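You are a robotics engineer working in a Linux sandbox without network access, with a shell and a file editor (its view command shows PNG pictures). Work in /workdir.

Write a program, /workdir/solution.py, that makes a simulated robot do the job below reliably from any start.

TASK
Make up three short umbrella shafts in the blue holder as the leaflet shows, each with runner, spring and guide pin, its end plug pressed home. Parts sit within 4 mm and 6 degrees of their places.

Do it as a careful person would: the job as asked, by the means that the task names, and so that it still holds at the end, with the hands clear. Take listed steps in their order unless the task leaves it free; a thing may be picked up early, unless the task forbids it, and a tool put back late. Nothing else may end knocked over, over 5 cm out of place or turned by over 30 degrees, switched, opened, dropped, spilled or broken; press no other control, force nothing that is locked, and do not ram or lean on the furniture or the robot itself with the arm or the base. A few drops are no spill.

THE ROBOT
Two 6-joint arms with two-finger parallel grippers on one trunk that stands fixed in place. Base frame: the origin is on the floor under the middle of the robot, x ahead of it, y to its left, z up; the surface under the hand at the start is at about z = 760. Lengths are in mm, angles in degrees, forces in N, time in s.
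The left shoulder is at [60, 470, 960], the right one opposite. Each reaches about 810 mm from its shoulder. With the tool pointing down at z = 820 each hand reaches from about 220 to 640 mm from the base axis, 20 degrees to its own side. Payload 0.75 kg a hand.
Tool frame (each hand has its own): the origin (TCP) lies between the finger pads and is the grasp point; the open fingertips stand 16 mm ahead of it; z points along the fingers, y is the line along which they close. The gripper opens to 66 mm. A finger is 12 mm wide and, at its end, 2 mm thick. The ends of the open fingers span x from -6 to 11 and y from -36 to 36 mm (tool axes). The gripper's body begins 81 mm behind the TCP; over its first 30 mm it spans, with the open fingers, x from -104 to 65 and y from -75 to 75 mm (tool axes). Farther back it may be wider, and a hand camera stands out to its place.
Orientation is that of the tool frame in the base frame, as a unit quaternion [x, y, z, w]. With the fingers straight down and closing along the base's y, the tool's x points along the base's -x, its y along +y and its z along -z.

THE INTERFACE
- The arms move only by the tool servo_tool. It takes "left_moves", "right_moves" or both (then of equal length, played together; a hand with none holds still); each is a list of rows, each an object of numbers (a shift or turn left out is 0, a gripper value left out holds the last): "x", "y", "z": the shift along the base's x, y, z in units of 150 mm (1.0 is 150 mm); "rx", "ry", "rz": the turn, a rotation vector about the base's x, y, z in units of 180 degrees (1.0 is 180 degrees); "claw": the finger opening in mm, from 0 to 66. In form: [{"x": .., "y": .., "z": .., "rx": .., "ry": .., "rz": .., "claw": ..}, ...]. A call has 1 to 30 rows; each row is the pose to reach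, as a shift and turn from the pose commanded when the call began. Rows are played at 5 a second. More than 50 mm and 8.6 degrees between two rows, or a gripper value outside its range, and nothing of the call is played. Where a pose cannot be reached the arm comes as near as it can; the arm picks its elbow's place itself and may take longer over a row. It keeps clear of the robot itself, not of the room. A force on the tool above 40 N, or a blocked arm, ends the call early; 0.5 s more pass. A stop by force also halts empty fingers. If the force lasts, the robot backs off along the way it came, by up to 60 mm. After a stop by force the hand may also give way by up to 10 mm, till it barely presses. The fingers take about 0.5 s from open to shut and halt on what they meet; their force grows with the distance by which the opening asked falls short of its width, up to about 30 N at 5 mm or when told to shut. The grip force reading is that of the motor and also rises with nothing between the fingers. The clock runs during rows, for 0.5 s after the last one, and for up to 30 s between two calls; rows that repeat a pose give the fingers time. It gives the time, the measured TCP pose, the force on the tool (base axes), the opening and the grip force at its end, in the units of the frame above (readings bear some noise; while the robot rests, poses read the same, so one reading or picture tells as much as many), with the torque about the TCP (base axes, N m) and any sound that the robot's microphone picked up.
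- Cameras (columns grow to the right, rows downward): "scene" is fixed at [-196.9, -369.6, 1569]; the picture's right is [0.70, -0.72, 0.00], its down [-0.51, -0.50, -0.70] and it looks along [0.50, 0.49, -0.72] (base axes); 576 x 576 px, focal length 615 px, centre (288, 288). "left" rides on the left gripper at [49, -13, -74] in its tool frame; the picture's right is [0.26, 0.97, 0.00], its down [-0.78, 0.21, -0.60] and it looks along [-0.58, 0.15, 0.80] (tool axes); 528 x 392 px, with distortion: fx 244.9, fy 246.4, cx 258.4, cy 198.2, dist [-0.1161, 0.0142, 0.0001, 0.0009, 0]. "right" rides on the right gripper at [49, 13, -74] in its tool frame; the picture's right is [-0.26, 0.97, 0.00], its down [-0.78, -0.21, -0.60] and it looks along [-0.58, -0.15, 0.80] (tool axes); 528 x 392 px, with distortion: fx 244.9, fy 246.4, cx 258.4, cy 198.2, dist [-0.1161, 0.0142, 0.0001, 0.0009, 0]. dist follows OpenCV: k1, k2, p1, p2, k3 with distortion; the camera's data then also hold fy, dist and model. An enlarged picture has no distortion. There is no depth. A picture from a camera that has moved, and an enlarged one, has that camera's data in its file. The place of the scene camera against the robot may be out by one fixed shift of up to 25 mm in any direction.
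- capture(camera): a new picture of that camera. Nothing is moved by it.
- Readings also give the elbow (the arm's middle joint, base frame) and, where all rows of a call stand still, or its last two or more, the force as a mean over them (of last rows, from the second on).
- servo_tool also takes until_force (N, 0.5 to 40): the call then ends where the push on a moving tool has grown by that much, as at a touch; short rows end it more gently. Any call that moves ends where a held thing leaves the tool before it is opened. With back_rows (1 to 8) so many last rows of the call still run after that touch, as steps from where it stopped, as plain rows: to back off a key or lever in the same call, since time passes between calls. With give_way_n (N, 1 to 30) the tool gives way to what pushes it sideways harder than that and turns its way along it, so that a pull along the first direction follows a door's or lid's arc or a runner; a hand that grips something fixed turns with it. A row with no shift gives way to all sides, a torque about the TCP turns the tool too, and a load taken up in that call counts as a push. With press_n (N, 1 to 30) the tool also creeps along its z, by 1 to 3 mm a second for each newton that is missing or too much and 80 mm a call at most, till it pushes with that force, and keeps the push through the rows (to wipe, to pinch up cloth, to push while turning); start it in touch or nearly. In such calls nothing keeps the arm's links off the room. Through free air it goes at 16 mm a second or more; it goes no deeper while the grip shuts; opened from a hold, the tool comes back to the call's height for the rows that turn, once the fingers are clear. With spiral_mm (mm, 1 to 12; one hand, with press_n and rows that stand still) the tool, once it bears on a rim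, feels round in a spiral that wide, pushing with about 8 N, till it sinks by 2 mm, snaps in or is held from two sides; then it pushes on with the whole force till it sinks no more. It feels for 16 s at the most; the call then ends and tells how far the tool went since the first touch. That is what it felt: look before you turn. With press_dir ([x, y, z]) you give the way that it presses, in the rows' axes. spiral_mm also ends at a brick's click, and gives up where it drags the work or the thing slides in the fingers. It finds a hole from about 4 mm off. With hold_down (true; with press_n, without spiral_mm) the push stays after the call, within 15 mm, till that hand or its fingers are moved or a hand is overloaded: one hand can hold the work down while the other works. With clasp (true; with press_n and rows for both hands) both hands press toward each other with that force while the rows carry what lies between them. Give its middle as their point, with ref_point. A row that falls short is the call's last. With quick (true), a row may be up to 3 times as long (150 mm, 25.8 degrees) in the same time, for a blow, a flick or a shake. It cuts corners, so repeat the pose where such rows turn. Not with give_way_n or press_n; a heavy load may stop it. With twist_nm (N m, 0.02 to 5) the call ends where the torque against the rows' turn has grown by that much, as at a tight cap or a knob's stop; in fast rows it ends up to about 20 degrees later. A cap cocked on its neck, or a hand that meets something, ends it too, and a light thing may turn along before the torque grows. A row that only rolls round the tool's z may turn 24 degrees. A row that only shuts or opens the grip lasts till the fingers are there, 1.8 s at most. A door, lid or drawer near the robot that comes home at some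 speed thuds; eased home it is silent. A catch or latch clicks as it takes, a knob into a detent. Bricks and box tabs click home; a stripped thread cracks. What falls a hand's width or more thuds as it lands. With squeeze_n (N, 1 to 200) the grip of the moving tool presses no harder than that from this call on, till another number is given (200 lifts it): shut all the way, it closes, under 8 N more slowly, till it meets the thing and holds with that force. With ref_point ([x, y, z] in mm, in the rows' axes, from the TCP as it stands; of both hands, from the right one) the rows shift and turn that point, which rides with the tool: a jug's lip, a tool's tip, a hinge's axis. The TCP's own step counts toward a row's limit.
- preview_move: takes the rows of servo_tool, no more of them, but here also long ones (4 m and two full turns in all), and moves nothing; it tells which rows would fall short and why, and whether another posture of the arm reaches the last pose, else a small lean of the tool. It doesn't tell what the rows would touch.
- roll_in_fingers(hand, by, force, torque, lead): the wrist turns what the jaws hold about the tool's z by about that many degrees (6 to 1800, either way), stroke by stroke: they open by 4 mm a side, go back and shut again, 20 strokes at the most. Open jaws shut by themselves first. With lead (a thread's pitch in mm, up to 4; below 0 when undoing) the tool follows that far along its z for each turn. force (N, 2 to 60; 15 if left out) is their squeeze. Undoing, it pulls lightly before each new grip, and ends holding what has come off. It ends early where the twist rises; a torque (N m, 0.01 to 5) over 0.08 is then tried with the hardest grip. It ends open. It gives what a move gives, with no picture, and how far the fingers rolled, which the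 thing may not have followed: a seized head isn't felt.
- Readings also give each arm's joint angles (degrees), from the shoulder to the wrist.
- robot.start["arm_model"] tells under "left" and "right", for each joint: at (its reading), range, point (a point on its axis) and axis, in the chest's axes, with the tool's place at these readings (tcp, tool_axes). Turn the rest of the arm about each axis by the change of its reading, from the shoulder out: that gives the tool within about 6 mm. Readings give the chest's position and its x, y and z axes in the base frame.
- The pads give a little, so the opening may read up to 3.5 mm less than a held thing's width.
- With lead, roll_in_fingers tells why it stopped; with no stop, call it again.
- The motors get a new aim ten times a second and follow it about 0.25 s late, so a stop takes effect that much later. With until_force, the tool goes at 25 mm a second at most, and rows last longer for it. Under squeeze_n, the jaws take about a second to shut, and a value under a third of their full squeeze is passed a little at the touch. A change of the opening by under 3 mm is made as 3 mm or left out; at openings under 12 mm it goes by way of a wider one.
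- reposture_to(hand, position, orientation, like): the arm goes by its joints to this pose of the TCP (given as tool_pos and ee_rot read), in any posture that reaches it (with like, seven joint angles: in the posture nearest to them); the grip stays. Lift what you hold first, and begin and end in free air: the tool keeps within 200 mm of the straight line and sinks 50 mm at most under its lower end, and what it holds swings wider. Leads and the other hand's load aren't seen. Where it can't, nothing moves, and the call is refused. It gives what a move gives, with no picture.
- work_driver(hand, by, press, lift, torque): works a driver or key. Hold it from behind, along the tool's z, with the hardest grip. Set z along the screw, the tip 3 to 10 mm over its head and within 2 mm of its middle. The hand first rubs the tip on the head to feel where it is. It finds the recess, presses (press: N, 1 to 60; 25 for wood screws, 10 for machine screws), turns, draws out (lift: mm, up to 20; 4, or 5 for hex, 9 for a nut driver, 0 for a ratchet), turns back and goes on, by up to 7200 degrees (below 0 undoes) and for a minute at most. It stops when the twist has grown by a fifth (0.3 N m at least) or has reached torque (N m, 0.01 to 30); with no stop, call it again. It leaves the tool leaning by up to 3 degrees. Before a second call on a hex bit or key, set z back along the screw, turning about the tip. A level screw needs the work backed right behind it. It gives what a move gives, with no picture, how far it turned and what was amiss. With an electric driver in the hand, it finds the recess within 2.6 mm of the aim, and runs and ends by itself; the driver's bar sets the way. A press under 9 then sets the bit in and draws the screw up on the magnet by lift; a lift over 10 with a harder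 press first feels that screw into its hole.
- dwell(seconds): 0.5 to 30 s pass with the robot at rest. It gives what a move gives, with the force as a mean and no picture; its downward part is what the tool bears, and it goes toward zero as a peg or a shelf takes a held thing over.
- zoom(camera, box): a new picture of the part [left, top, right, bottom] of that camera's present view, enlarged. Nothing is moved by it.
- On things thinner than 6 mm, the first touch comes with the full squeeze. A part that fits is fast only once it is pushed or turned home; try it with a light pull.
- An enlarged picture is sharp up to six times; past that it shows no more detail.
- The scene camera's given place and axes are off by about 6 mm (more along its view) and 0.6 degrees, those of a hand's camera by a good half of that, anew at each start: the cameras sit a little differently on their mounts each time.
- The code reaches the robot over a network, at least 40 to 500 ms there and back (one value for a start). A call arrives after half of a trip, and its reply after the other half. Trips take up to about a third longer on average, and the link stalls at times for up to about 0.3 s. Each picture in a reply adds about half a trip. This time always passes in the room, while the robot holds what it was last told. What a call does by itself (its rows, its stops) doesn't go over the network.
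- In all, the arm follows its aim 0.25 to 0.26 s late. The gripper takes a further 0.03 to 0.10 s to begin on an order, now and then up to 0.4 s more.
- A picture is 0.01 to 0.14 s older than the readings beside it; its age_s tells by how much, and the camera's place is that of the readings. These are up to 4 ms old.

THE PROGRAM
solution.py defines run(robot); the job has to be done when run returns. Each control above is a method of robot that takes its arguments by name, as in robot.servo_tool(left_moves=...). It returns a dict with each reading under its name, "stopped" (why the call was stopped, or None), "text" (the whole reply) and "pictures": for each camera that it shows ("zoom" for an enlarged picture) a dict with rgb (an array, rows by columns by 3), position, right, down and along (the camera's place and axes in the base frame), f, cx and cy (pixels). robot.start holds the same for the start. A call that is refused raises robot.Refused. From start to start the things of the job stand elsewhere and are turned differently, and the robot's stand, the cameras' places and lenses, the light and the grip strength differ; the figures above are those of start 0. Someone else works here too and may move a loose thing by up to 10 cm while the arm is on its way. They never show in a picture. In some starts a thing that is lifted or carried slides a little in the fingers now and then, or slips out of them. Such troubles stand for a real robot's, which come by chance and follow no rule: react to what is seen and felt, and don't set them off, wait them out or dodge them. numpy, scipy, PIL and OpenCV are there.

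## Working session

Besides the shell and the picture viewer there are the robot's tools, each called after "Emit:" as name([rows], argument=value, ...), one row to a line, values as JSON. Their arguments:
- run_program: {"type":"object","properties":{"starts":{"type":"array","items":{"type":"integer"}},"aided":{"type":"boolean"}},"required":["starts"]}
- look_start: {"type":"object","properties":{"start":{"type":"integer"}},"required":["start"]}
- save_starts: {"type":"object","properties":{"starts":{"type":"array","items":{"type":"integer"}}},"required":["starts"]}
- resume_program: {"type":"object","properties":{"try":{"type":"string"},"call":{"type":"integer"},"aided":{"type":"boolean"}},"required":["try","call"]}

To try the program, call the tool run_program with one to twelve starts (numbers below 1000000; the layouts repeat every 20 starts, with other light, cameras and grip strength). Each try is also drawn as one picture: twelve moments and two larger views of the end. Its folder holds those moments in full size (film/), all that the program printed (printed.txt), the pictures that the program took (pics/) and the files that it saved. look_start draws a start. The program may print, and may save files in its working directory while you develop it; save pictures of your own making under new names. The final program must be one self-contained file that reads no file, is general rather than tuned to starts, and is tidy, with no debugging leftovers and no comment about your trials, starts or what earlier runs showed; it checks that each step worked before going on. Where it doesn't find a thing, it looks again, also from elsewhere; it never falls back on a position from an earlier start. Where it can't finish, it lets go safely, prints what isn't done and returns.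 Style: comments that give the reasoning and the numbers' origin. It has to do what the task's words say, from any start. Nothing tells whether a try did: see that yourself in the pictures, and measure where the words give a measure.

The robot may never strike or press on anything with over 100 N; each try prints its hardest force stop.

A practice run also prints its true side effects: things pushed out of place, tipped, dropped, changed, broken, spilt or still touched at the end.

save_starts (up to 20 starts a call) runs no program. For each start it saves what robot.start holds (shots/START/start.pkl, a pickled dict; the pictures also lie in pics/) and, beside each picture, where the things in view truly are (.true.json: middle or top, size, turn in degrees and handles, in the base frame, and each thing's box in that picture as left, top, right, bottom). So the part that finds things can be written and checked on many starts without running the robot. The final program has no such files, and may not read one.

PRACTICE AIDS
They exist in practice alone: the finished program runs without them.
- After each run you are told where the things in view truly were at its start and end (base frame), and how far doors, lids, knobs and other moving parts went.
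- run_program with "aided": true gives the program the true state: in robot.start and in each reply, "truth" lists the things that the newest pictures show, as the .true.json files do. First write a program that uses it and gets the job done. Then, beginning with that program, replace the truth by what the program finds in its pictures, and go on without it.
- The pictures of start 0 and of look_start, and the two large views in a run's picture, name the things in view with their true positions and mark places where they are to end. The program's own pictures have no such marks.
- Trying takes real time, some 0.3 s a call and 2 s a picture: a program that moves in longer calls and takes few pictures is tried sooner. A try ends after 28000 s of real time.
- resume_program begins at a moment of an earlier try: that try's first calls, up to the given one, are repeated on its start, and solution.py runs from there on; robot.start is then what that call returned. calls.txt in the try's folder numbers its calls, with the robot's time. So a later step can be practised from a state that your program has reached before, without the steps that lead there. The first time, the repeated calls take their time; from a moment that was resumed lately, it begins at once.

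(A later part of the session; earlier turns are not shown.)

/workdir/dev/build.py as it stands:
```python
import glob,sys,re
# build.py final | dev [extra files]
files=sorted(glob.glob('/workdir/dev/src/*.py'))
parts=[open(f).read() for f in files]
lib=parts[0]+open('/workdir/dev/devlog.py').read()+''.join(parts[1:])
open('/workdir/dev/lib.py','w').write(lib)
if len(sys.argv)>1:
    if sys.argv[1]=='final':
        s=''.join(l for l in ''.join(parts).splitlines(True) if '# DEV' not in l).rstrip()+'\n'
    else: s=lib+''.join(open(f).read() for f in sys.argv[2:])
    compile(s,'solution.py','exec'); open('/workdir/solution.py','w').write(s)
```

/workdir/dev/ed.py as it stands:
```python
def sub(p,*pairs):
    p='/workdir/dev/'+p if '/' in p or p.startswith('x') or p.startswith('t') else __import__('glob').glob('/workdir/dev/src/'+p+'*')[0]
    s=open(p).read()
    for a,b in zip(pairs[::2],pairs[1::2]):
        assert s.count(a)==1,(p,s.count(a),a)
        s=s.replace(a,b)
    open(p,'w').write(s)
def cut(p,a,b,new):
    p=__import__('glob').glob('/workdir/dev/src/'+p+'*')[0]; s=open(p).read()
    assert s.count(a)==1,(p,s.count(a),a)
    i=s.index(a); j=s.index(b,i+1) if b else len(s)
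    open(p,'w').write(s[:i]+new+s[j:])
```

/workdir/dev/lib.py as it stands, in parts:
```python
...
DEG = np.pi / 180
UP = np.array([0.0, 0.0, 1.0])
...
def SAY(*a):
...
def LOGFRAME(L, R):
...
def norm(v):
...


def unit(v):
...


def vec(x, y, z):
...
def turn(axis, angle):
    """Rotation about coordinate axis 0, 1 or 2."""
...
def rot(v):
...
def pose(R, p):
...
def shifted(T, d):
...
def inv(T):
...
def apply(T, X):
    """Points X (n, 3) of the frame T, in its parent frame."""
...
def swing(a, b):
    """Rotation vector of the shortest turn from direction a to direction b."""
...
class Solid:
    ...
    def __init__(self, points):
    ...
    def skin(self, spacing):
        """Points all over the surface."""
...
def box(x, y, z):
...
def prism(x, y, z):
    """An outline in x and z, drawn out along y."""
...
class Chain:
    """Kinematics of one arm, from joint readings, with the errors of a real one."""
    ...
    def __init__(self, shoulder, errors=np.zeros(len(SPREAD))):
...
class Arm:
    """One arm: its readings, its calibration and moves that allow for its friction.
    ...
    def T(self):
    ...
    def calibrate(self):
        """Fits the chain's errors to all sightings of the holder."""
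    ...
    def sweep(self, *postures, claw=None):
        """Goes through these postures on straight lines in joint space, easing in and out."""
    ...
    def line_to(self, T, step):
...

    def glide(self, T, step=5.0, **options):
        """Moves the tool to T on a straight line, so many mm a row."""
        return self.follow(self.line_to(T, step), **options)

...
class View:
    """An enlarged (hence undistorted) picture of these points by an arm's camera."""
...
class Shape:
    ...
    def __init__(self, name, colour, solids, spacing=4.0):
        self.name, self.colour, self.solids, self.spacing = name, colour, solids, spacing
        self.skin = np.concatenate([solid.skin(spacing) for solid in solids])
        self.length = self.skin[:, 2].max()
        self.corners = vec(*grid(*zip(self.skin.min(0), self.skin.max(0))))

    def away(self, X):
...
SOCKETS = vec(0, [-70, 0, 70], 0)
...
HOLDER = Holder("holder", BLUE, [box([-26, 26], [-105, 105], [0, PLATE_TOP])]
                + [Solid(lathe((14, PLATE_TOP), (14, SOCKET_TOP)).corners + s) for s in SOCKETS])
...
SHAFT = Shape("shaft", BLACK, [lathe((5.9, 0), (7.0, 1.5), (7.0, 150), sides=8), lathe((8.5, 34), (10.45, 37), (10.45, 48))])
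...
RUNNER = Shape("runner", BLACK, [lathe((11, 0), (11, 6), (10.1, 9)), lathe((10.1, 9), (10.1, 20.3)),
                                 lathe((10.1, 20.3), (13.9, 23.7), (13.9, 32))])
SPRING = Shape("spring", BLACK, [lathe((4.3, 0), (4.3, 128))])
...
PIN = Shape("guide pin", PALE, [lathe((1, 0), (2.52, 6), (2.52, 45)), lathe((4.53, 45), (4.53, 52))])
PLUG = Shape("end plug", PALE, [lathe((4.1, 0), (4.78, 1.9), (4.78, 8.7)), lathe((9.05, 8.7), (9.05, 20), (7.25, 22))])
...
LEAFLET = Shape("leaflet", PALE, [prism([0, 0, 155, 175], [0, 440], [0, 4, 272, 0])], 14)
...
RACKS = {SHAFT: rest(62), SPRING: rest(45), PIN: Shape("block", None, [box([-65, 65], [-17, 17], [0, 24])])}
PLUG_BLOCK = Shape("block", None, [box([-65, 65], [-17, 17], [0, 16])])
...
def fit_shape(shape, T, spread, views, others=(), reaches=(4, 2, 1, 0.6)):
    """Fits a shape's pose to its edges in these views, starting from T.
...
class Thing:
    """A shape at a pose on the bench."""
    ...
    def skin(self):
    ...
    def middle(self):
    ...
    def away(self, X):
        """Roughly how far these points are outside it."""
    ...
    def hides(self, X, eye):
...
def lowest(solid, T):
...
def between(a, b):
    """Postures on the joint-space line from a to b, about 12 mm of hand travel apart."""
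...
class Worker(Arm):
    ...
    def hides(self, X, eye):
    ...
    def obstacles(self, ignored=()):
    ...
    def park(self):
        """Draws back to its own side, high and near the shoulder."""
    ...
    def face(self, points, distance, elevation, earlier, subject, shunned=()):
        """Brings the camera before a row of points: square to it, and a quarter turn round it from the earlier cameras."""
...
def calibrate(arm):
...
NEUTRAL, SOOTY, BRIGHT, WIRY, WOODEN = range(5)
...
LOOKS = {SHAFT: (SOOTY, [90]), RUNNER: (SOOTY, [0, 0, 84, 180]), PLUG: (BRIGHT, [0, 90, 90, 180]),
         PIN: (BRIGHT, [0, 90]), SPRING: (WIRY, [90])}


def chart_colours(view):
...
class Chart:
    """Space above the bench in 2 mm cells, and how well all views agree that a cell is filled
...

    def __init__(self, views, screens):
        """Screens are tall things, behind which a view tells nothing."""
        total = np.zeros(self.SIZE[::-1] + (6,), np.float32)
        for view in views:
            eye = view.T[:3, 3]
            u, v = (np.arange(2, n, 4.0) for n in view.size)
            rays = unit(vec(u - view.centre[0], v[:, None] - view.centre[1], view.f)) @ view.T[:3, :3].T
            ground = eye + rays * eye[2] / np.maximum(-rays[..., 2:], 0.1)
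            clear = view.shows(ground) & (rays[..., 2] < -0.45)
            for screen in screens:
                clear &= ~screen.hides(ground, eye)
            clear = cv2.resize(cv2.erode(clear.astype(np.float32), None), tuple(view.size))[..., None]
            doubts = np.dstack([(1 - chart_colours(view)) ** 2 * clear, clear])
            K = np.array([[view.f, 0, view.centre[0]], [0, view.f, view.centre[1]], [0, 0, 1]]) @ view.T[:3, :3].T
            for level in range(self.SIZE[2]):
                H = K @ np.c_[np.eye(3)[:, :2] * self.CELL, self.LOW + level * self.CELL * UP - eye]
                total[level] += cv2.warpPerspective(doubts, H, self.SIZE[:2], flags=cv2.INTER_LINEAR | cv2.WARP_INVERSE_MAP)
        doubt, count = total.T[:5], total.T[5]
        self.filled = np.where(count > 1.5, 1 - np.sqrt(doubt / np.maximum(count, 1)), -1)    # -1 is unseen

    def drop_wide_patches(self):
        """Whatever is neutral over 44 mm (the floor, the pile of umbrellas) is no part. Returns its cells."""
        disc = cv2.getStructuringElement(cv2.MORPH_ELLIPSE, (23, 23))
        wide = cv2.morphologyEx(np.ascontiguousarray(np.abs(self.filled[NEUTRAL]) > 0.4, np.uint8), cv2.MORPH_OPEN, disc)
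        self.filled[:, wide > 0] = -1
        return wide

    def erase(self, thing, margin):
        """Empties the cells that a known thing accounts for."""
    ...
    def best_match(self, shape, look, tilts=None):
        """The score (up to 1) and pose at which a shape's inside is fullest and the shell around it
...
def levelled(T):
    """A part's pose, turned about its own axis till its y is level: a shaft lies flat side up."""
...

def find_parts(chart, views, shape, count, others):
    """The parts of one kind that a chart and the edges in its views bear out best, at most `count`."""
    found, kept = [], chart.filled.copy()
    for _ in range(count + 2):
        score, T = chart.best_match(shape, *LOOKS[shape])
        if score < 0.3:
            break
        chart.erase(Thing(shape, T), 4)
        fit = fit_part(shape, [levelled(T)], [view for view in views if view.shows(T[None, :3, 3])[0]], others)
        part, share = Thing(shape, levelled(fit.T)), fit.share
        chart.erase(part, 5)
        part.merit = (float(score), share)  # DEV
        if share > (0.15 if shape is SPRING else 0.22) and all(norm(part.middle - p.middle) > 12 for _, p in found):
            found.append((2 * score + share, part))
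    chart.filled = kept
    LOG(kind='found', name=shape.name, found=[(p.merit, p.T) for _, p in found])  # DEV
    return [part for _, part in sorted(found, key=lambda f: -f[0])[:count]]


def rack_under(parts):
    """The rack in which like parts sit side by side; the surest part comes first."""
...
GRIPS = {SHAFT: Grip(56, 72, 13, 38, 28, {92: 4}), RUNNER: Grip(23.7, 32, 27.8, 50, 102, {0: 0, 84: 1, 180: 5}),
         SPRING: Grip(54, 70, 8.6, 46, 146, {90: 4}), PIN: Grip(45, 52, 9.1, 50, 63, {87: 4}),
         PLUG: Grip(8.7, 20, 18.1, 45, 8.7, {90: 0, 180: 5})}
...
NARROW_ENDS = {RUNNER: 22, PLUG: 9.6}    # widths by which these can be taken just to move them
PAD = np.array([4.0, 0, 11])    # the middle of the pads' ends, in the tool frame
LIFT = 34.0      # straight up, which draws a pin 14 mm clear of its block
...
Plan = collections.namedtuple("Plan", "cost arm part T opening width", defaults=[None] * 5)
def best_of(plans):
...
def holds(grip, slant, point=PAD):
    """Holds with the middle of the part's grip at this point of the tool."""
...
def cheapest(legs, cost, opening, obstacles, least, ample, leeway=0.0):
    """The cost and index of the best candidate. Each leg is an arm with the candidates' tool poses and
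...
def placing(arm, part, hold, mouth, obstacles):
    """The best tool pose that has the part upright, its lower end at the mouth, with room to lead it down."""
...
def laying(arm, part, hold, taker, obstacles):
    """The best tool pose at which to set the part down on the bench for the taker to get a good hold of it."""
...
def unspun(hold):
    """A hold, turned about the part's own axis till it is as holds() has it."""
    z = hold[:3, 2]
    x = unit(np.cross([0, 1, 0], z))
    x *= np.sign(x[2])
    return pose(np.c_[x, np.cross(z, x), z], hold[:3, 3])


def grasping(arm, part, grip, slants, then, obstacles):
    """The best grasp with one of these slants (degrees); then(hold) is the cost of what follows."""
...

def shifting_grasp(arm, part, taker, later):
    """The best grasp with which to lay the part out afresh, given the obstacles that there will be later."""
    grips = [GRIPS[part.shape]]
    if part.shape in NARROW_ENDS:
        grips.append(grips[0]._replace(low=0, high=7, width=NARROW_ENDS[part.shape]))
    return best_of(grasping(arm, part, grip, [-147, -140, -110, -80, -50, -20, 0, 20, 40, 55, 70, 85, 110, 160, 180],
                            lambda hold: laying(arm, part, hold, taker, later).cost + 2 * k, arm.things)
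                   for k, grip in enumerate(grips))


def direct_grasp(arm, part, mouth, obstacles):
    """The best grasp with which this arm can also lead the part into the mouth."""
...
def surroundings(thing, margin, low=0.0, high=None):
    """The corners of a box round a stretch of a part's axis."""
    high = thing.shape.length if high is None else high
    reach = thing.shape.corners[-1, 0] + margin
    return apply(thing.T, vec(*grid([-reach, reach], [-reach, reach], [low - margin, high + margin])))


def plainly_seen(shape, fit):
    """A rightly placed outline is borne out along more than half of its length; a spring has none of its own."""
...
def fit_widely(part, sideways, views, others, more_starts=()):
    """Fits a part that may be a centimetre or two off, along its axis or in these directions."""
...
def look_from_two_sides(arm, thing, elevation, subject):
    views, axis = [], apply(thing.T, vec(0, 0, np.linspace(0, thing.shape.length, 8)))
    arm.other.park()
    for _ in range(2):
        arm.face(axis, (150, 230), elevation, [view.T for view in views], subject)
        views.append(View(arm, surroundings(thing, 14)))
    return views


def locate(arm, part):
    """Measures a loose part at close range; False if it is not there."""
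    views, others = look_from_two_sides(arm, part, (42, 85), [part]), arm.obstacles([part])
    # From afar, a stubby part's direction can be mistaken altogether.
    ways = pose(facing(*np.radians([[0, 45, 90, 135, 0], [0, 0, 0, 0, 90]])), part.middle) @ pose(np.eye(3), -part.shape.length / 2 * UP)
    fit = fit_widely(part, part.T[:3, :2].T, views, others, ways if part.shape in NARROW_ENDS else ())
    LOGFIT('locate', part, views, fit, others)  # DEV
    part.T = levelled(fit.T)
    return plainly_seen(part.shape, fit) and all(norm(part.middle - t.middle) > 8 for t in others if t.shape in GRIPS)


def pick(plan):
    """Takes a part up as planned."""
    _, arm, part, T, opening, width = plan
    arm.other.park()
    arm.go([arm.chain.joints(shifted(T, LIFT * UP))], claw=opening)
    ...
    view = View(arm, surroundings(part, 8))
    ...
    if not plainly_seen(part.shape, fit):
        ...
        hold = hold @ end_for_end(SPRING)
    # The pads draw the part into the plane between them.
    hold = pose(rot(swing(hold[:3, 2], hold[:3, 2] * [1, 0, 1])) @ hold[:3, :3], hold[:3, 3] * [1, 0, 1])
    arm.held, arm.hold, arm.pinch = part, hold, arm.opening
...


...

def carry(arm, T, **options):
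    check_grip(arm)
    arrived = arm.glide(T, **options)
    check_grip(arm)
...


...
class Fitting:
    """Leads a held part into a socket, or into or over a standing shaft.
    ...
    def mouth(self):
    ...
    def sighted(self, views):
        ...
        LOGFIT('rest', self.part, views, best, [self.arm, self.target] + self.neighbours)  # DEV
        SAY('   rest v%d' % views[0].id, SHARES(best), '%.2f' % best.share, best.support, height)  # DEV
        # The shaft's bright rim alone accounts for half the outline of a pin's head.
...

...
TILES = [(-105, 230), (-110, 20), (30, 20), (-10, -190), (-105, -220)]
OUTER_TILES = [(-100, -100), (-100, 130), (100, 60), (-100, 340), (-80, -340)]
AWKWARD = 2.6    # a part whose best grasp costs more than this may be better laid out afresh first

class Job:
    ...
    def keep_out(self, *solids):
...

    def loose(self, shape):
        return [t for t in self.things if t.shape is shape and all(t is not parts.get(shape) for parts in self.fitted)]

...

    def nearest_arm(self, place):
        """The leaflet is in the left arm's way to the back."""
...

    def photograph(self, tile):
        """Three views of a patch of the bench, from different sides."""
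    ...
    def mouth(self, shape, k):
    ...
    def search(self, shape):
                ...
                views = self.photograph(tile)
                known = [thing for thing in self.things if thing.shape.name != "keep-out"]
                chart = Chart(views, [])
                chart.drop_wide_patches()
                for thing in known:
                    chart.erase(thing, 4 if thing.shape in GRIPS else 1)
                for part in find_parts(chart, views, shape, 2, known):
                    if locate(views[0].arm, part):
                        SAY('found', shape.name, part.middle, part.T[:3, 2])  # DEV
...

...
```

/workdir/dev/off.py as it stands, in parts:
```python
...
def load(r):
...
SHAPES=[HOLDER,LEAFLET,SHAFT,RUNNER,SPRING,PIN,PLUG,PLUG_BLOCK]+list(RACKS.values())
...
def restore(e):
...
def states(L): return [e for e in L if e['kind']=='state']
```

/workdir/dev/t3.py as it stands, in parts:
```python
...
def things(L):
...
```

```bash
cd /workdir/dev; cat > t23.py <<'E'
from off import *
R=collections.defaultdict(list)
for d in sorted(glob.glob('/workdir/runs/01[8-9]_*')+glob.glob('/workdir/runs/02*')):
    r=d.split('/')[-1].replace('start','')
    try: L=load(r)
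    except Exception as x: continue
    F=[e for e in L if e['kind']=='found']
    for e in F[:5]:
        sh=[s for s in SHAPES if s.name==e['name']][0]
        m=sorted([(2*a+b,a,b,T) for (a,b),T in e['found']],key=lambda x:-x[0])
        if len(m)>3 and m[2][0]-m[3][0]<0.35:
            print(r,e['name'],' | '.join('%.2f %.2f %s %s'%(a,b,Thing(sh,T).middle.round().astype(int),T[:3,2].round(1)) for _,a,b,T in m[:4]))
E
python3 t23.py | sed 's/  */ /g' | cut -c1-250
```

```text
018_20 guide pin 0.73 0.70 [ -1 -168 32] [-0. -0. 1.] | 0.72 0.61 [ 3 -214 32] [-0. 0. 1.] | 0.69 0.64 [ 8 -258 32] [-0. 0. 1.] | 0.47 0.76 [ 7 87 2] [ 0. -0.1 1. ]
018_25 shaft 0.68 0.81 [-111 229 21] [-0. -1. 0.] | 0.65 0.79 [-149 230 21] [-0. -1. 0.] | 0.56 0.74 [-74 228 20] [-0. -1. -0.] | 0.59 0.53 [-146 240 11] [-0. -1. 0.]
018_30 shaft 0.69 0.73 [-89 190 19] [ 0.1 -1. 0. ] | 0.54 0.74 [-126 188 18] [ 0.1 -1. 0. ] | 0.43 0.71 [-164 185 20] [ 0.1 -1. 0. ] | 0.34 0.55 [-127 198 6] [ 0.1 -1. 0. ]
018_30 guide pin 0.73 0.59 [ -18 -259 32] [-0. -0. 1.] | 0.70 0.59 [ -17 -214 31] [-0. 0. 1.] | 0.70 0.54 [ -17 -169 31] [-0. 0. 1.] | 0.54 0.54 [22 75 9] [-0. 1. -0.1]
018_31 shaft 0.67 0.76 [-57 268 18] [ 0.1 -1. -0. ] | 0.60 0.81 [-94 265 18] [ 0.1 -1. 0. ] | 0.58 0.61 [-129 261 3] [ 0.1 -1. 0. ] | 0.47 0.74 [-132 262 18] [ 0.1 -1. 0. ]
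019_30 end plug 0.82 0.89 [-156 -2 23] [-0.1 -0. -1. ] | 0.78 0.69 [-10 -47 18] [ 0.9 0.5 -0. ] | 0.71 0.48 [-118 -125 7] [-0.5 0.2 0.9] | 0.52 0.72 [ 0 1 33] [0.3 0.6 0.8]
019_31 shaft 0.67 0.74 [-57 268 19] [ 0.1 -1. -0. ] | 0.60 0.81 [-94 265 19] [ 0.1 -1. 0. ] | 0.55 0.58 [-128 261 5] [ 0.1 -1. 0. ] | 0.46 0.75 [-131 262 19] [ 0.1 -1. 0. ]
020_26 guide pin 0.78 0.66 [ 24 -181 32] [-0. -0. 1.] | 0.78 0.66 [ 22 -226 32] [-0. 0. 1.] | 0.78 0.64 [ 20 -271 32] [-0. 0. 1.] | 0.49 0.94 [ 23 -13 5] [-0.1 1. -0.1]
021_35 guide pin 0.73 0.60 [ 4 -175 32] [-0. -0. 1.] | 0.72 0.56 [ 7 -266 32] [-0. 0. 1.] | 0.71 0.54 [ 5 -220 31] [-0. -0. 1.] | 0.56 0.76 [24 22 7] [-0.1 -1. 0.1]
021_52 guide pin 0.71 0.70 [ -3 -188 32] [-0.1 -0. 1. ] | 0.68 0.65 [ -4 -234 31] [-0. 0. 1.] | 0.64 0.65 [ -3 -279 31] [-0. 0. 1.] | 0.56 0.49 [-24 153 29] [-0.2 0.1 -1. ]
```

```bash
cd /workdir/dev; python3 - <<'E'
from ed import *
sub('50','''def find_parts(''','''def stands_apart(part, others):
    """Edges of the holder or of a known part can pass for one more part, but that would then be inside them."""
    return all(thing.away(part.middle) > part.shape.radius / 2 for thing in others if thing.shape in (HOLDER, *LOOKS))


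def find_parts(''',
'''        if share > (0.15 if shape is SPRING else 0.22) and all(norm(part.middle - p.middle) > 12 for _, p in found):
''','''        new = stands_apart(part, others) and all(norm(part.middle - other.middle) > 12 for _, other in found)
        if new and share > (0.15 if shape is SPRING else 0.22):
''')
sub('32','''        self.length = self.skin[:, 2].max()
''','''        self.radius, _, self.length = self.skin.max(0)
''')
sub('60','''thing.shape.corners[-1, 0] + margin''','''thing.shape.radius + margin''',
'''    return plainly_seen(part.shape, fit) and all(norm(part.middle - t.middle) > 8 for t in others if t.shape in GRIPS)''',
'''    return plainly_seen(part.shape, fit) and stands_apart(part, others)''',
'''    views, axis = [], apply(thing.T, vec(0, 0, np.linspace(0, thing.shape.length, 8)))
    arm.other.park()
    for _ in range(2):
        arm.face(axis, (150, 230), elevation, [view.T for view in views], subject)
        views.append(View(arm, surroundings(thing, 14)))
    return views
''','''    """Two close views by this arm, or else by the other; none if neither gets there."""
    views, axis = [], apply(thing.T, vec(0, 0, np.linspace(0, thing.shape.length, 8)))
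    for hand in (arm, arm.other):
        with contextlib.suppress(NoWay):
            hand.other.park()
            while len(views) < 2:
                hand.face(axis, (150, 230), elevation, [view.T for view in views], subject)
                views.append(View(hand, surroundings(thing, 14)))
            return views
    return []
''',
'''        SAY('   rest v%d' % views[0].id,''','''        SAY('   rest v%d' % (views[0].id if views else -1),''')
E
cat > t24.py <<'E'
from off import *
L=load('21_37'); job=restore(states(L)[-3])
for t in job.loose(RUNNER): print(t.middle, stands_apart(t,[o for o in job.things if o is not t])); job.things.remove(t)
for s in (SPRING,PIN,PLUG):
  for t in job.loose(s): print(s.name, t.middle, stands_apart(t,[o for o in job.things if o is not t]))
for t in job.things: print(t.shape.name,t.T[:3,3],t.T[:3,0])
for part in job.loose(PLUG):
    for k in range(3):
        print(part.middle,k,[round(float(direct_grasp(a,part,job.mouth(PLUG,k),job.things).cost),1) for a in job.arms])
    print('   shift',[round(float(shifting_grasp(a,part,job.arms[0],job.things).cost),1) for a in job.arms])
f=fit_widely(part,part.T[:3,:2].T,[],[],[part.T]); print(f.least_share,f.share)
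E
python3 t24.py
```

```text
[ -1.5  -71.06  20.59] False
spring [-132.34 -213.42   17.38] True
spring [ -95.26 -213.6    17.24] True
spring [ -57.54 -214.12   17.02] True
guide pin [  17.21 -254.79   30.29] True
guide pin [  11.12 -209.06   29.91] True
guide pin [   5.63 -164.04   30.51] True
end plug [-133.97   36.5    18.77] True
end plug [-71.9   14.42   9.14] True
end plug [-95.84  80.35   9.54] True
holder [0. 0. 0.] [1. 0. 0.]
leaflet [-14.56 130.51   0.09] [1. 0. 0.]
keep-out [0. 0. 0.] [1. 0. 0.]
keep-out [-349.95  -31.88  202.83] [ 1. -0. -0.]
rest [-107.8   209.58    0.  ] [0.98 0.22 0.  ]
end plug [-133.96   36.36    7.78] [-0.06  1.   -0.01]
end plug [-60.96  13.25   9.34] [ 0.02 -0.   -1.  ]
end plug [-93.5   69.6    9.46] [-0.    0.01 -1.  ]
guide pin [  18.85 -255.67    4.36] [-0.88  0.47 -0.07]
guide pin [  12.11 -208.93    3.93] [-0.99 -0.13 -0.04]
guide pin [   6.7  -163.61    4.54] [-0.93 -0.37 -0.04]
block [  11.32 -209.3     0.  ] [-0.13  0.99  0.  ]
spring [-131.58 -149.42   17.03] [-0.   -0.01 -1.  ]
spring [ -96.08 -277.6    17.73] [-0.   -0.01 -1.  ]
spring [ -57.07 -150.12   17.18] [ 0.  0. -1.]
rest [ -95.04 -213.71    0.  ] [ 1.   -0.01  0.  ]
block [-135.65   29.48    0.  ] [-0.18 -0.98  0.  ]
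shaft [  0. -70.   8.] [1. 0. 0.]
shaft [0. 0. 8.] [1. 0. 0.]
shaft [ 0. 70.  8.] [1. 0. 0.]
runner [  0. -70.  56.] [1. 0. 0.]
runner [ 0.  0. 56.] [1. 0. 0.]
[-133.97   36.5    18.77] 0 [1.7, 1.9]
[-133.97   36.5    18.77] 1 [1.8, 1.9]
[-133.97   36.5    18.77] 2 [1.8, 2.0]
   shift [2.6, 4.4]
[-71.9   14.42   9.14] 0 [2.4, 2.2]
[-71.9   14.42   9.14] 1 [2.3, 2.1]
[-71.9   14.42   9.14] 2 [2.4, 2.1]
   shift [1.4, 1.5]
[-95.84  80.35   9.54] 0 [inf, inf]
[-95.84  80.35   9.54] 1 [inf, inf]
[-95.84  80.35   9.54] 2 [inf, inf]
   shift [8.4, 7.6]
0.0 0.0
```

```bash
cd /workdir/dev; python3 - <<'E'
from ed import *
sub('55','''    z = hold[:3, 2]
    x = unit(np.cross([0, 1, 0], z))
    x *= np.sign(x[2])
''','''    z = hold[:3, 2]
    x = unit([0, 0, 1] - z * z[2])
''',
'''def shifting_grasp(arm, part, taker, later):
    """The best grasp with which to lay the part out afresh, given the obstacles that there will be later."""
    grips = [GRIPS[part.shape]]
    if part.shape in NARROW_ENDS:
        grips.append(grips[0]._replace(low=0, high=7, width=NARROW_ENDS[part.shape]))
    return best_of(grasping(arm, part, grip, [-147, -140, -110, -80, -50, -20, 0, 20, 40, 55, 70, 85, 110, 160, 180],
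                            lambda hold: laying(arm, part, hold, taker, later).cost + 2 * k, arm.things)
                   for k, grip in enumerate(grips))
''','''def endwise_grasp(arm, part, way, then):
    """The best grasp with a pad on either end of a stubby part, for one that lies alongside something."""
    length, hold = part.shape.length, pose(turn(0, way * np.pi / 2), PAD)
    hold = shifted(hold, -length / 2 * hold[:3, 2])
    T = part.T @ pose(turn(2, np.arange(0, 360, 4) * DEG), np.zeros(3)) @ inv(hold)
    cost, best = cheapest([(arm, T, [0, LIFT / 3, LIFT])], then(hold) + 1 + T[:, 2, 2], length + 10, arm.obstacles([part]), 0.6, 4)
    return Plan(cost, arm, part, T[best], length + 10, length)


def shifting_grasp(arm, part, taker, later):
    """The best grasp with which to lay the part out afresh, given the obstacles that there will be later."""
    def then(hold):
        return laying(arm, part, hold, taker, later).cost

    grip, slants = GRIPS[part.shape], [-147, -140, -110, -80, -50, -20, 0, 20, 40, 55, 70, 85, 110, 160, 180]
    plans = [grasping(arm, part, grip, slants, then, arm.things)]
    if part.shape in NARROW_ENDS:
        makeshifts = [endwise_grasp(arm, part, way, then) for way in (-1, 1)]
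        makeshifts.append(grasping(arm, part, grip._replace(low=0, high=7, width=NARROW_ENDS[part.shape]), slants, then, arm.things))
        plans += [plan._replace(cost=plan.cost + 2) for plan in makeshifts]
    return best_of(plans)
''')
sub('60','''    # The pads draw the part into the plane between them.
    hold = pose(''','''    if abs(hold[1, 2]) < 0.7:    # the pads draw the part into the plane between them, unless they hold its ends
        hold = pose(''')
E
python3 t24.py | tail -13
cat > t25.py <<'E'
from off import *
# random awkward places
seed=int(sys.argv[1]); rng=np.random.default_rng(seed)
runs=['21_34','21_35','21_36','21_38','21_39','21_41','21_52','20_22','20_26','20_27','20_29','20_33'][seed%2::2]
for r in runs:
    S=states(load(r))
    for shape in (PLUG,RUNNER):
      e=[s for s in S if (lambda j: all(shape not in f for f in j.fitted) and all((PIN if shape is PLUG else SHAFT) in f for f in j.fitted))(restore(s))][0]
      for rep in range(int(sys.argv[2])):
        job=restore(e); part=job.loose(shape)[rng.integers(len(job.loose(shape)))]; m=part.middle; others=[t for t in job.things if t is not part]; tries=0
        while True:
            a=rng.uniform(0,7); d=100*np.sqrt(rng.random()); tilt=rng.choice([90,90,90,180] if shape is PLUG else [0,0,84])
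            T=pose(turn(2,rng.uniform(0,7))@turn(1,tilt*DEG),m+d*vec(np.cos(a),np.sin(a),0))@pose(np.eye(3),-shape.length/2*UP)
            T[2,3]-=min(lowest(s,T) for s in shape.solids); part.T=levelled(T)
            g,n=min((float(t.away(part.skin()).min()),t.shape.name) for t in others)
            if g>2 and part.middle[0]>-175:
                tries+=1
                if g<10 or rng.random()<.15: break
        c=min(direct_grasp(a,part,job.mouth(shape,1),job.things).cost for a in job.arms); s=None
        if c>AWKWARD:
            good=holds(GRIPS[shape],36*DEG); taker=best_of(placing(h,part,good,job.mouth(shape,1),job.things) for h in job.arms).arm
            s=best_of(shifting_grasp(a,part,taker,job.things) for a in job.arms)
        print(r,shape.name,part.middle.round(),part.T[:3,2].round(1),'gap %.0f'%g,n,'tries',tries,'direct %.1f'%c,'' if s is None else 'shift %.1f w %s'%(s.cost,s.width),flush=True)
E
(python3 t25.py 0 6 > /tmp/mc0.txt 2>&1 & sleep 5; python3 t25.py 1 6 > /tmp/mc1.txt 2>&1; wait); cat /tmp/mc0.txt /tmp/mc1.txt | grep -c .; grep -h shift /tmp/mc0.txt /tmp/mc1.txt | sed 's/  */ /g' | awk '{for(i=1;i<=NF;i++) if($i=="shift" && ($(i+1)=="inf" || $(i+1)+0>4.5)) print}'
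```

```text
[-133.97   36.5    18.77] 0 [1.7, 1.9]
[-133.97   36.5    18.77] 1 [1.8, 1.9]
[-133.97   36.5    18.77] 2 [1.8, 2.0]
   shift [2.6, 4.4]
[-71.9   14.42   9.14] 0 [2.4, 2.1]
[-71.9   14.42   9.14] 1 [2.3, 2.0]
[-71.9   14.42   9.14] 2 [2.3, 2.1]
   shift [1.4, 1.2]
[-95.84  80.35   9.54] 0 [inf, inf]
[-95.84  80.35   9.54] 1 [inf, inf]
[-95.84  80.35   9.54] 2 [inf, inf]
   shift [3.1, 5.8]
0.0 0.0
144
21_39 end plug [ -29. -121. 11.] [ 0. 0. -1.] gap 7 holder tries 3 direct inf shift 5.7 w 18.1
21_52 runner [-144. -89. 13.] [ 0.2 -1. 0.1] gap 2 end plug tries 1 direct inf shift 5.0 w 22
21_52 runner [-22. 133. 13.] [ 0.9 -0.3 0.1] gap 4 leaflet tries 1 direct inf shift 5.4 w 32.0
20_26 end plug [-88. 25. 11.] [ 0. 0. -1.] gap 8 end plug tries 1 direct inf shift 4.6 w 18.1
21_41 end plug [-41. -45. 9.] [ 0.6 -0.8 0. ] gap 3 holder tries 2 direct inf shift 6.5 w 18.1
20_22 runner [-51. -54. 13.] [0.9 0.3 0.1] gap 5 holder tries 1 direct inf shift 5.1 w 22
20_27 end plug [-14. 117. 11.] [-0. -0. -1.] gap 3 holder tries 3 direct inf shift 5.5 w 9.6
20_33 end plug [-79. 38. 11.] [ 0. 0. -1.] gap 9 end plug tries 7 direct inf shift 5.4 w 18.1
20_33 end plug [-105. 26. 11.] [ 0. -0. -1.] gap 7 block tries 1 direct inf shift 5.7 w 9.6
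```

```bash
cd /workdir/dev; cat build.py ed.py; python3 - <<'E'
from off import *
for d in sorted(glob.glob('/workdir/runs/02*')):
    r=d.split('/')[-1].replace('start',''); e=states(load(r))[0]
    print(r,[(n,T[:2,3].round().tolist(),round(float(np.degrees(np.arctan2(T[1,0],T[0,0]))))) for n,s,T in e['things'] if n in('leaflet','block','rest')])
E
grep -n "truly\|thing" /workdir/runs/021_start37/*.txt | head; ls /workdir/runs/021_start37 | head -20
```

```text
import glob,sys,re
# build.py final | dev [extra files]
files=sorted(glob.glob('/workdir/dev/src/*.py'))
parts=[open(f).read() for f in files]
lib=parts[0]+open('/workdir/dev/devlog.py').read()+''.join(parts[1:])
open('/workdir/dev/lib.py','w').write(lib)
if len(sys.argv)>1:
    if sys.argv[1]=='final':
        s=''.join(l for l in ''.join(parts).splitlines(True) if '# DEV' not in l).rstrip()+'\n'
    else: s=lib+''.join(open(f).read() for f in sys.argv[2:])
    compile(s,'solution.py','exec'); open('/workdir/solution.py','w').write(s)
def sub(p,*pairs):
    p='/workdir/dev/'+p if '/' in p or p.startswith('x') or p.startswith('t') else __import__('glob').glob('/workdir/dev/src/'+p+'*')[0]
    s=open(p).read()
    for a,b in zip(pairs[::2],pairs[1::2]):
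        assert s.count(a)==1,(p,s.count(a),a)
        s=s.replace(a,b)
    open(p,'w').write(s)
def cut(p,a,b,new):
    p=__import__('glob').glob('/workdir/dev/src/'+p+'*')[0]; s=open(p).read()
    assert s.count(a)==1,(p,s.count(a),a)
    i=s.index(a); j=s.index(b,i+1) if b else len(s)
    open(p,'w').write(s[:i]+new+s[j:])
020_22 [('leaflet', [-31.0, 139.0], -4), ('rest', [-118.0, 241.0], 1), ('block', [3.0, -215.0], -86), ('rest', [-106.0, -210.0], -13), ('block', [-140.0, -2.0], -91)]
020_26 [('leaflet', [-16.0, 137.0], 2), ('rest', [-118.0, 226.0], -1), ('block', [22.0, -226.0], -93), ('rest', [-93.0, -252.0], 17), ('block', [-136.0, -4.0], -91)]
020_27 [('leaflet', [-17.0, 132.0], -1), ('rest', [-95.0, 244.0], -8), ('block', [21.0, -199.0], -88), ('rest', [-115.0, -216.0], -172), ('block', [-144.0, 36.0], 81)]
020_29 [('leaflet', [-14.0, 146.0], 0), ('rest', [-93.0, 249.0], 1), ('block', [5.0, -244.0], 86), ('rest', [-101.0, -224.0], 19), ('block', [-141.0, -3.0], -91)]
020_32 [('leaflet', [-32.0, 152.0], -2), ('rest', [-109.0, 239.0], -2), ('block', [-5.0, -234.0], 91), ('rest', [-90.0, -189.0], 0), ('block', [-140.0, 0.0], -90)]
020_33 [('leaflet', [-16.0, 138.0], 2), ('rest', [-115.0, 226.0], 10), ('block', [-3.0, -191.0], 98), ('rest', [-102.0, -211.0], 172), ('block', [-135.0, 3.0], 100)]
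021_34 [('leaflet', [-13.0, 139.0], 1), ('rest', [-104.0, 217.0], 7), ('block', [15.0, -193.0], -100), ('rest', [-120.0, -247.0], 179), ('block', [-150.0, 2.0], 88)]
021_35 [('leaflet', [-9.0, 146.0], 1), ('rest', [-113.0, 264.0], -6), ('block', [5.0, -220.0], -88), ('rest', [-118.0, -226.0], 174), ('block', [-138.0, -1.0], -90)]
021_36 [('leaflet', [-18.0, 133.0], 1), ('rest', [-122.0, 211.0], -4), ('block', [16.0, -217.0], 85), ('rest', [-100.0, -229.0], 167), ('block', [-162.0, -30.0], 90)]
021_37 [('leaflet', [-15.0, 131.0], 0), ('rest', [-108.0, 210.0], 12), ('block', [11.0, -209.0], 97), ('rest', [-95.0, -214.0], -1), ('block', [-136.0, 29.0], -101)]
021_38 [('leaflet', [-23.0, 146.0], 1), ('rest', [-113.0, 248.0], 0), ('block', [18.0, -207.0], 94), ('rest', [-97.0, -246.0], -4), ('block', [-135.0, -42.0], 93)]
021_39 [('leaflet', [-16.0, 135.0], -1), ('rest', [-128.0, 168.0], -2), ('block', [16.0, -205.0], -85), ('rest', [-98.0, -214.0], -175), ('block', [-137.0, -57.0], -102)]
021_41 [('leaflet', [-15.0, 146.0], 0), ('rest', [-107.0, 236.0], 0), ('block', [17.0, -201.0], 90), ('rest', [-97.0, -256.0], 166), ('block', [-142.0, -2.0], 92)]
021_52 [('leaflet', [-32.0, 152.0], -2), ('rest', [-109.0, 240.0], -2), ('block', [-4.0, -234.0], 90), ('rest', [-90.0, -189.0], 180), ('block', [-139.0, 2.0], 88)]
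calls.txt
film
film.png
log.pkl
pics
printed.txt
say.txt
solution.py
```

```bash
cd /workdir/dev; python3 - <<'E'
from ed import *
cut('70','    def loose(self, shape):','    def nearest_arm','''    def charted(self):
        return [thing for thing in self.things if thing.shape.name != "keep-out"]

    def loose(self, shape):
        fitted = [parts.get(shape) for parts in self.fitted]
        return [thing for thing in self.things if thing.shape is shape and thing not in fitted]

    def start(self):
        """Calibrates both arms and charts the bench. Until then they keep out of where anything may be."""
        left, right = self.arms
        self.keep_out(box([60, 400], [-600, -10], [0, 48]))    # the pile of umbrellas behind the holder
        parts_zone = self.keep_out(box([-180, 40], [-400, 330], [0, 35]), box([-20, 50], [-290, -140], [0, 56]))
        leaflet_zone = self.keep_out(prism([-45, -45, 110, 170], [115, 600], [0, 4, 272, 0]))
        for arm in self.arms:
            arm.sweep(arm.parked[0])
        calibrate(right)
        right.park()
        left.shoulder = left.shoulder + right.chain.errors[:3]
        left.chain = Chain(left.shoulder)
        calibrate(left)
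        LOGFRAME(left, right)  # DEV
        # The robot keeps its hands off its own platform, up to 110 mm ahead of the shoulders and as far below them.
        a, b = left.chain.base[:3, 3], right.chain.base[:3, 3]
        self.keep_out(box([40, 110], [-600, 600], [-200, -108])).T = pose(rot(swing([0, 1, 0], a - b)), (a + b) / 2)

        views = [view for tile in TILES for view in self.photograph(tile)]
        if self.find_leaflet(views) or any(self.find_leaflet(self.photograph(tile)) for tile in LEAFLET_TILES):
            self.things.remove(leaflet_zone)
        self.take_stock(views)
        self.things.remove(parts_zone)

    def find_leaflet(self, views):
        score, T = Chart(views).best_match(LEAFLET, NEUTRAL)
        if score > LEAST_MATCH:
            fit = fit_shape(LEAFLET, T, [4, 8, 0.1, 1e-3, 1e-3, 0.03], views, reaches=(10, 6, 3, 1.5))
            self.things.append(Thing(LEAFLET, fit.T))
        SAY('leaflet', score * 10)  # DEV
        return score > LEAST_MATCH

    def chart(self, views):
        """A chart of what the known things do not account for."""
        chart = Chart(views)
        chart.drop_wide_patches()
        for thing in self.charted():
            chart.erase(thing, 4 if thing.shape in GRIPS else 1)
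        return chart

    def take_stock(self, views):
        """Finds the parts, the plainest kinds first, and their racks."""
        chart = self.chart(views)
        for shape in LOOKS:
            found = find_parts(chart, views, shape, len(SOCKETS), self.charted())
            if found and shape in RACKS:
                found.append(rack_under(found))
            for thing in found:
                chart.erase(thing, 5 if thing.shape is shape else 3)
            self.things += found
        score, T = chart.best_match(PLUG_BLOCK, WOODEN)    # the plugs need not be in it
        if score > LEAST_MATCH:
            self.things.append(Thing(PLUG_BLOCK, T))

''')
sub('70','''                known = [thing for thing in self.things if thing.shape.name != "keep-out"]
                chart = Chart(views, [])
                chart.drop_wide_patches()
                for thing in known:
                    chart.erase(thing, 4 if thing.shape in GRIPS else 1)
                for part in find_parts(chart, views, shape, 2, known):
''','''                for part in find_parts(self.chart(views), views, shape, 2, self.charted()):
''','''AWKWARD = 2.6''','''LEAFLET_TILES = [(0, 190), (-20, 230)]
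AWKWARD = 2.6''')
sub('50','''    def __init__(self, views, screens):
        """Screens are tall things, behind which a view tells nothing."""
''','''    def __init__(self, views):
''','''            for screen in screens:
                clear &= ~screen.hides(ground, eye)
''','',''' is no part. Returns its cells."""''',''' is no part."""''','''        return wide
''','','''        if score < 0.3:''','''        if score < LEAST_MATCH:''',
'''SPRING: (WIRY, [90])}
''','''SPRING: (WIRY, [90])}
LEAST_MATCH = 0.3    # of 1; shadows and the grain of the wood match a shape about this well
''')
sub('20','''step=5.0, **options):''','''step=5.0, touching=False):''','''self.line_to(T, step), **options)''','''self.line_to(T, step), touching=touching)''')
sub('60','''def carry(arm, T, **options):''','''def carry(arm, T, step=5.0, touching=False):''','''arm.glide(T, **options)''','''arm.glide(T, step, touching)''')
E
cat > fault.py <<'E'

# DEV fault injection: each kind is dropped once on its way
_sweep = Arm.sweep; _FAULTS = {}; _FR = [None]
def _faulty(self, *postures, claw=None):
    if self.held and self.intended == [] and _FAULTS.get('armed'):
        name = self.held.shape.name
        _FAULTS.setdefault(name, int(_FR[0].integers(3)))
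        _FAULTS[name] -= 1
        if _FAULTS[name] == -1:
            qs = np.vstack([between(a, b) for a, b in zip((self.q,) + postures, postures)])
            legs = np.concatenate([[i] * len(between(a, b)) for i, (a, b) in enumerate(zip((self.q,) + postures, postures))])
            i = int(_FR[0].random() ** 1.5 * (len(qs) - 2)) + 1
            _sweep(self, *postures[:legs[i]], qs[i])
            SAY('FAULT', name, '%d/%d' % (i, len(qs)), Thing(self.held.shape, self.T @ self.hold).middle, (self.T @ self.hold)[:3, 2])
            self.grip(GRIPS[self.held.shape].width + 12); self.grip(0)
            postures = postures[legs[i]:]
    return _sweep(self, *postures, claw=claw)
Arm.sweep = _faulty
_approach = Fitting.approach
def _app(self):
    _FAULTS['armed'] = not self.posts
    try: _approach(self)
    finally: _FAULTS['armed'] = False
Fitting.approach = _app
_run = run
def run(robot):
    _FR[0] = np.random.default_rng(int(abs(sum(robot.start['left_tool_pos'])) * 10))
    _run(robot)
E
python3 build.py dev fault.py; awk 'length>120 && !/# DEV/ {print FILENAME": "FNR": "length}' src/*.py | wc -l
```

```text
27
```

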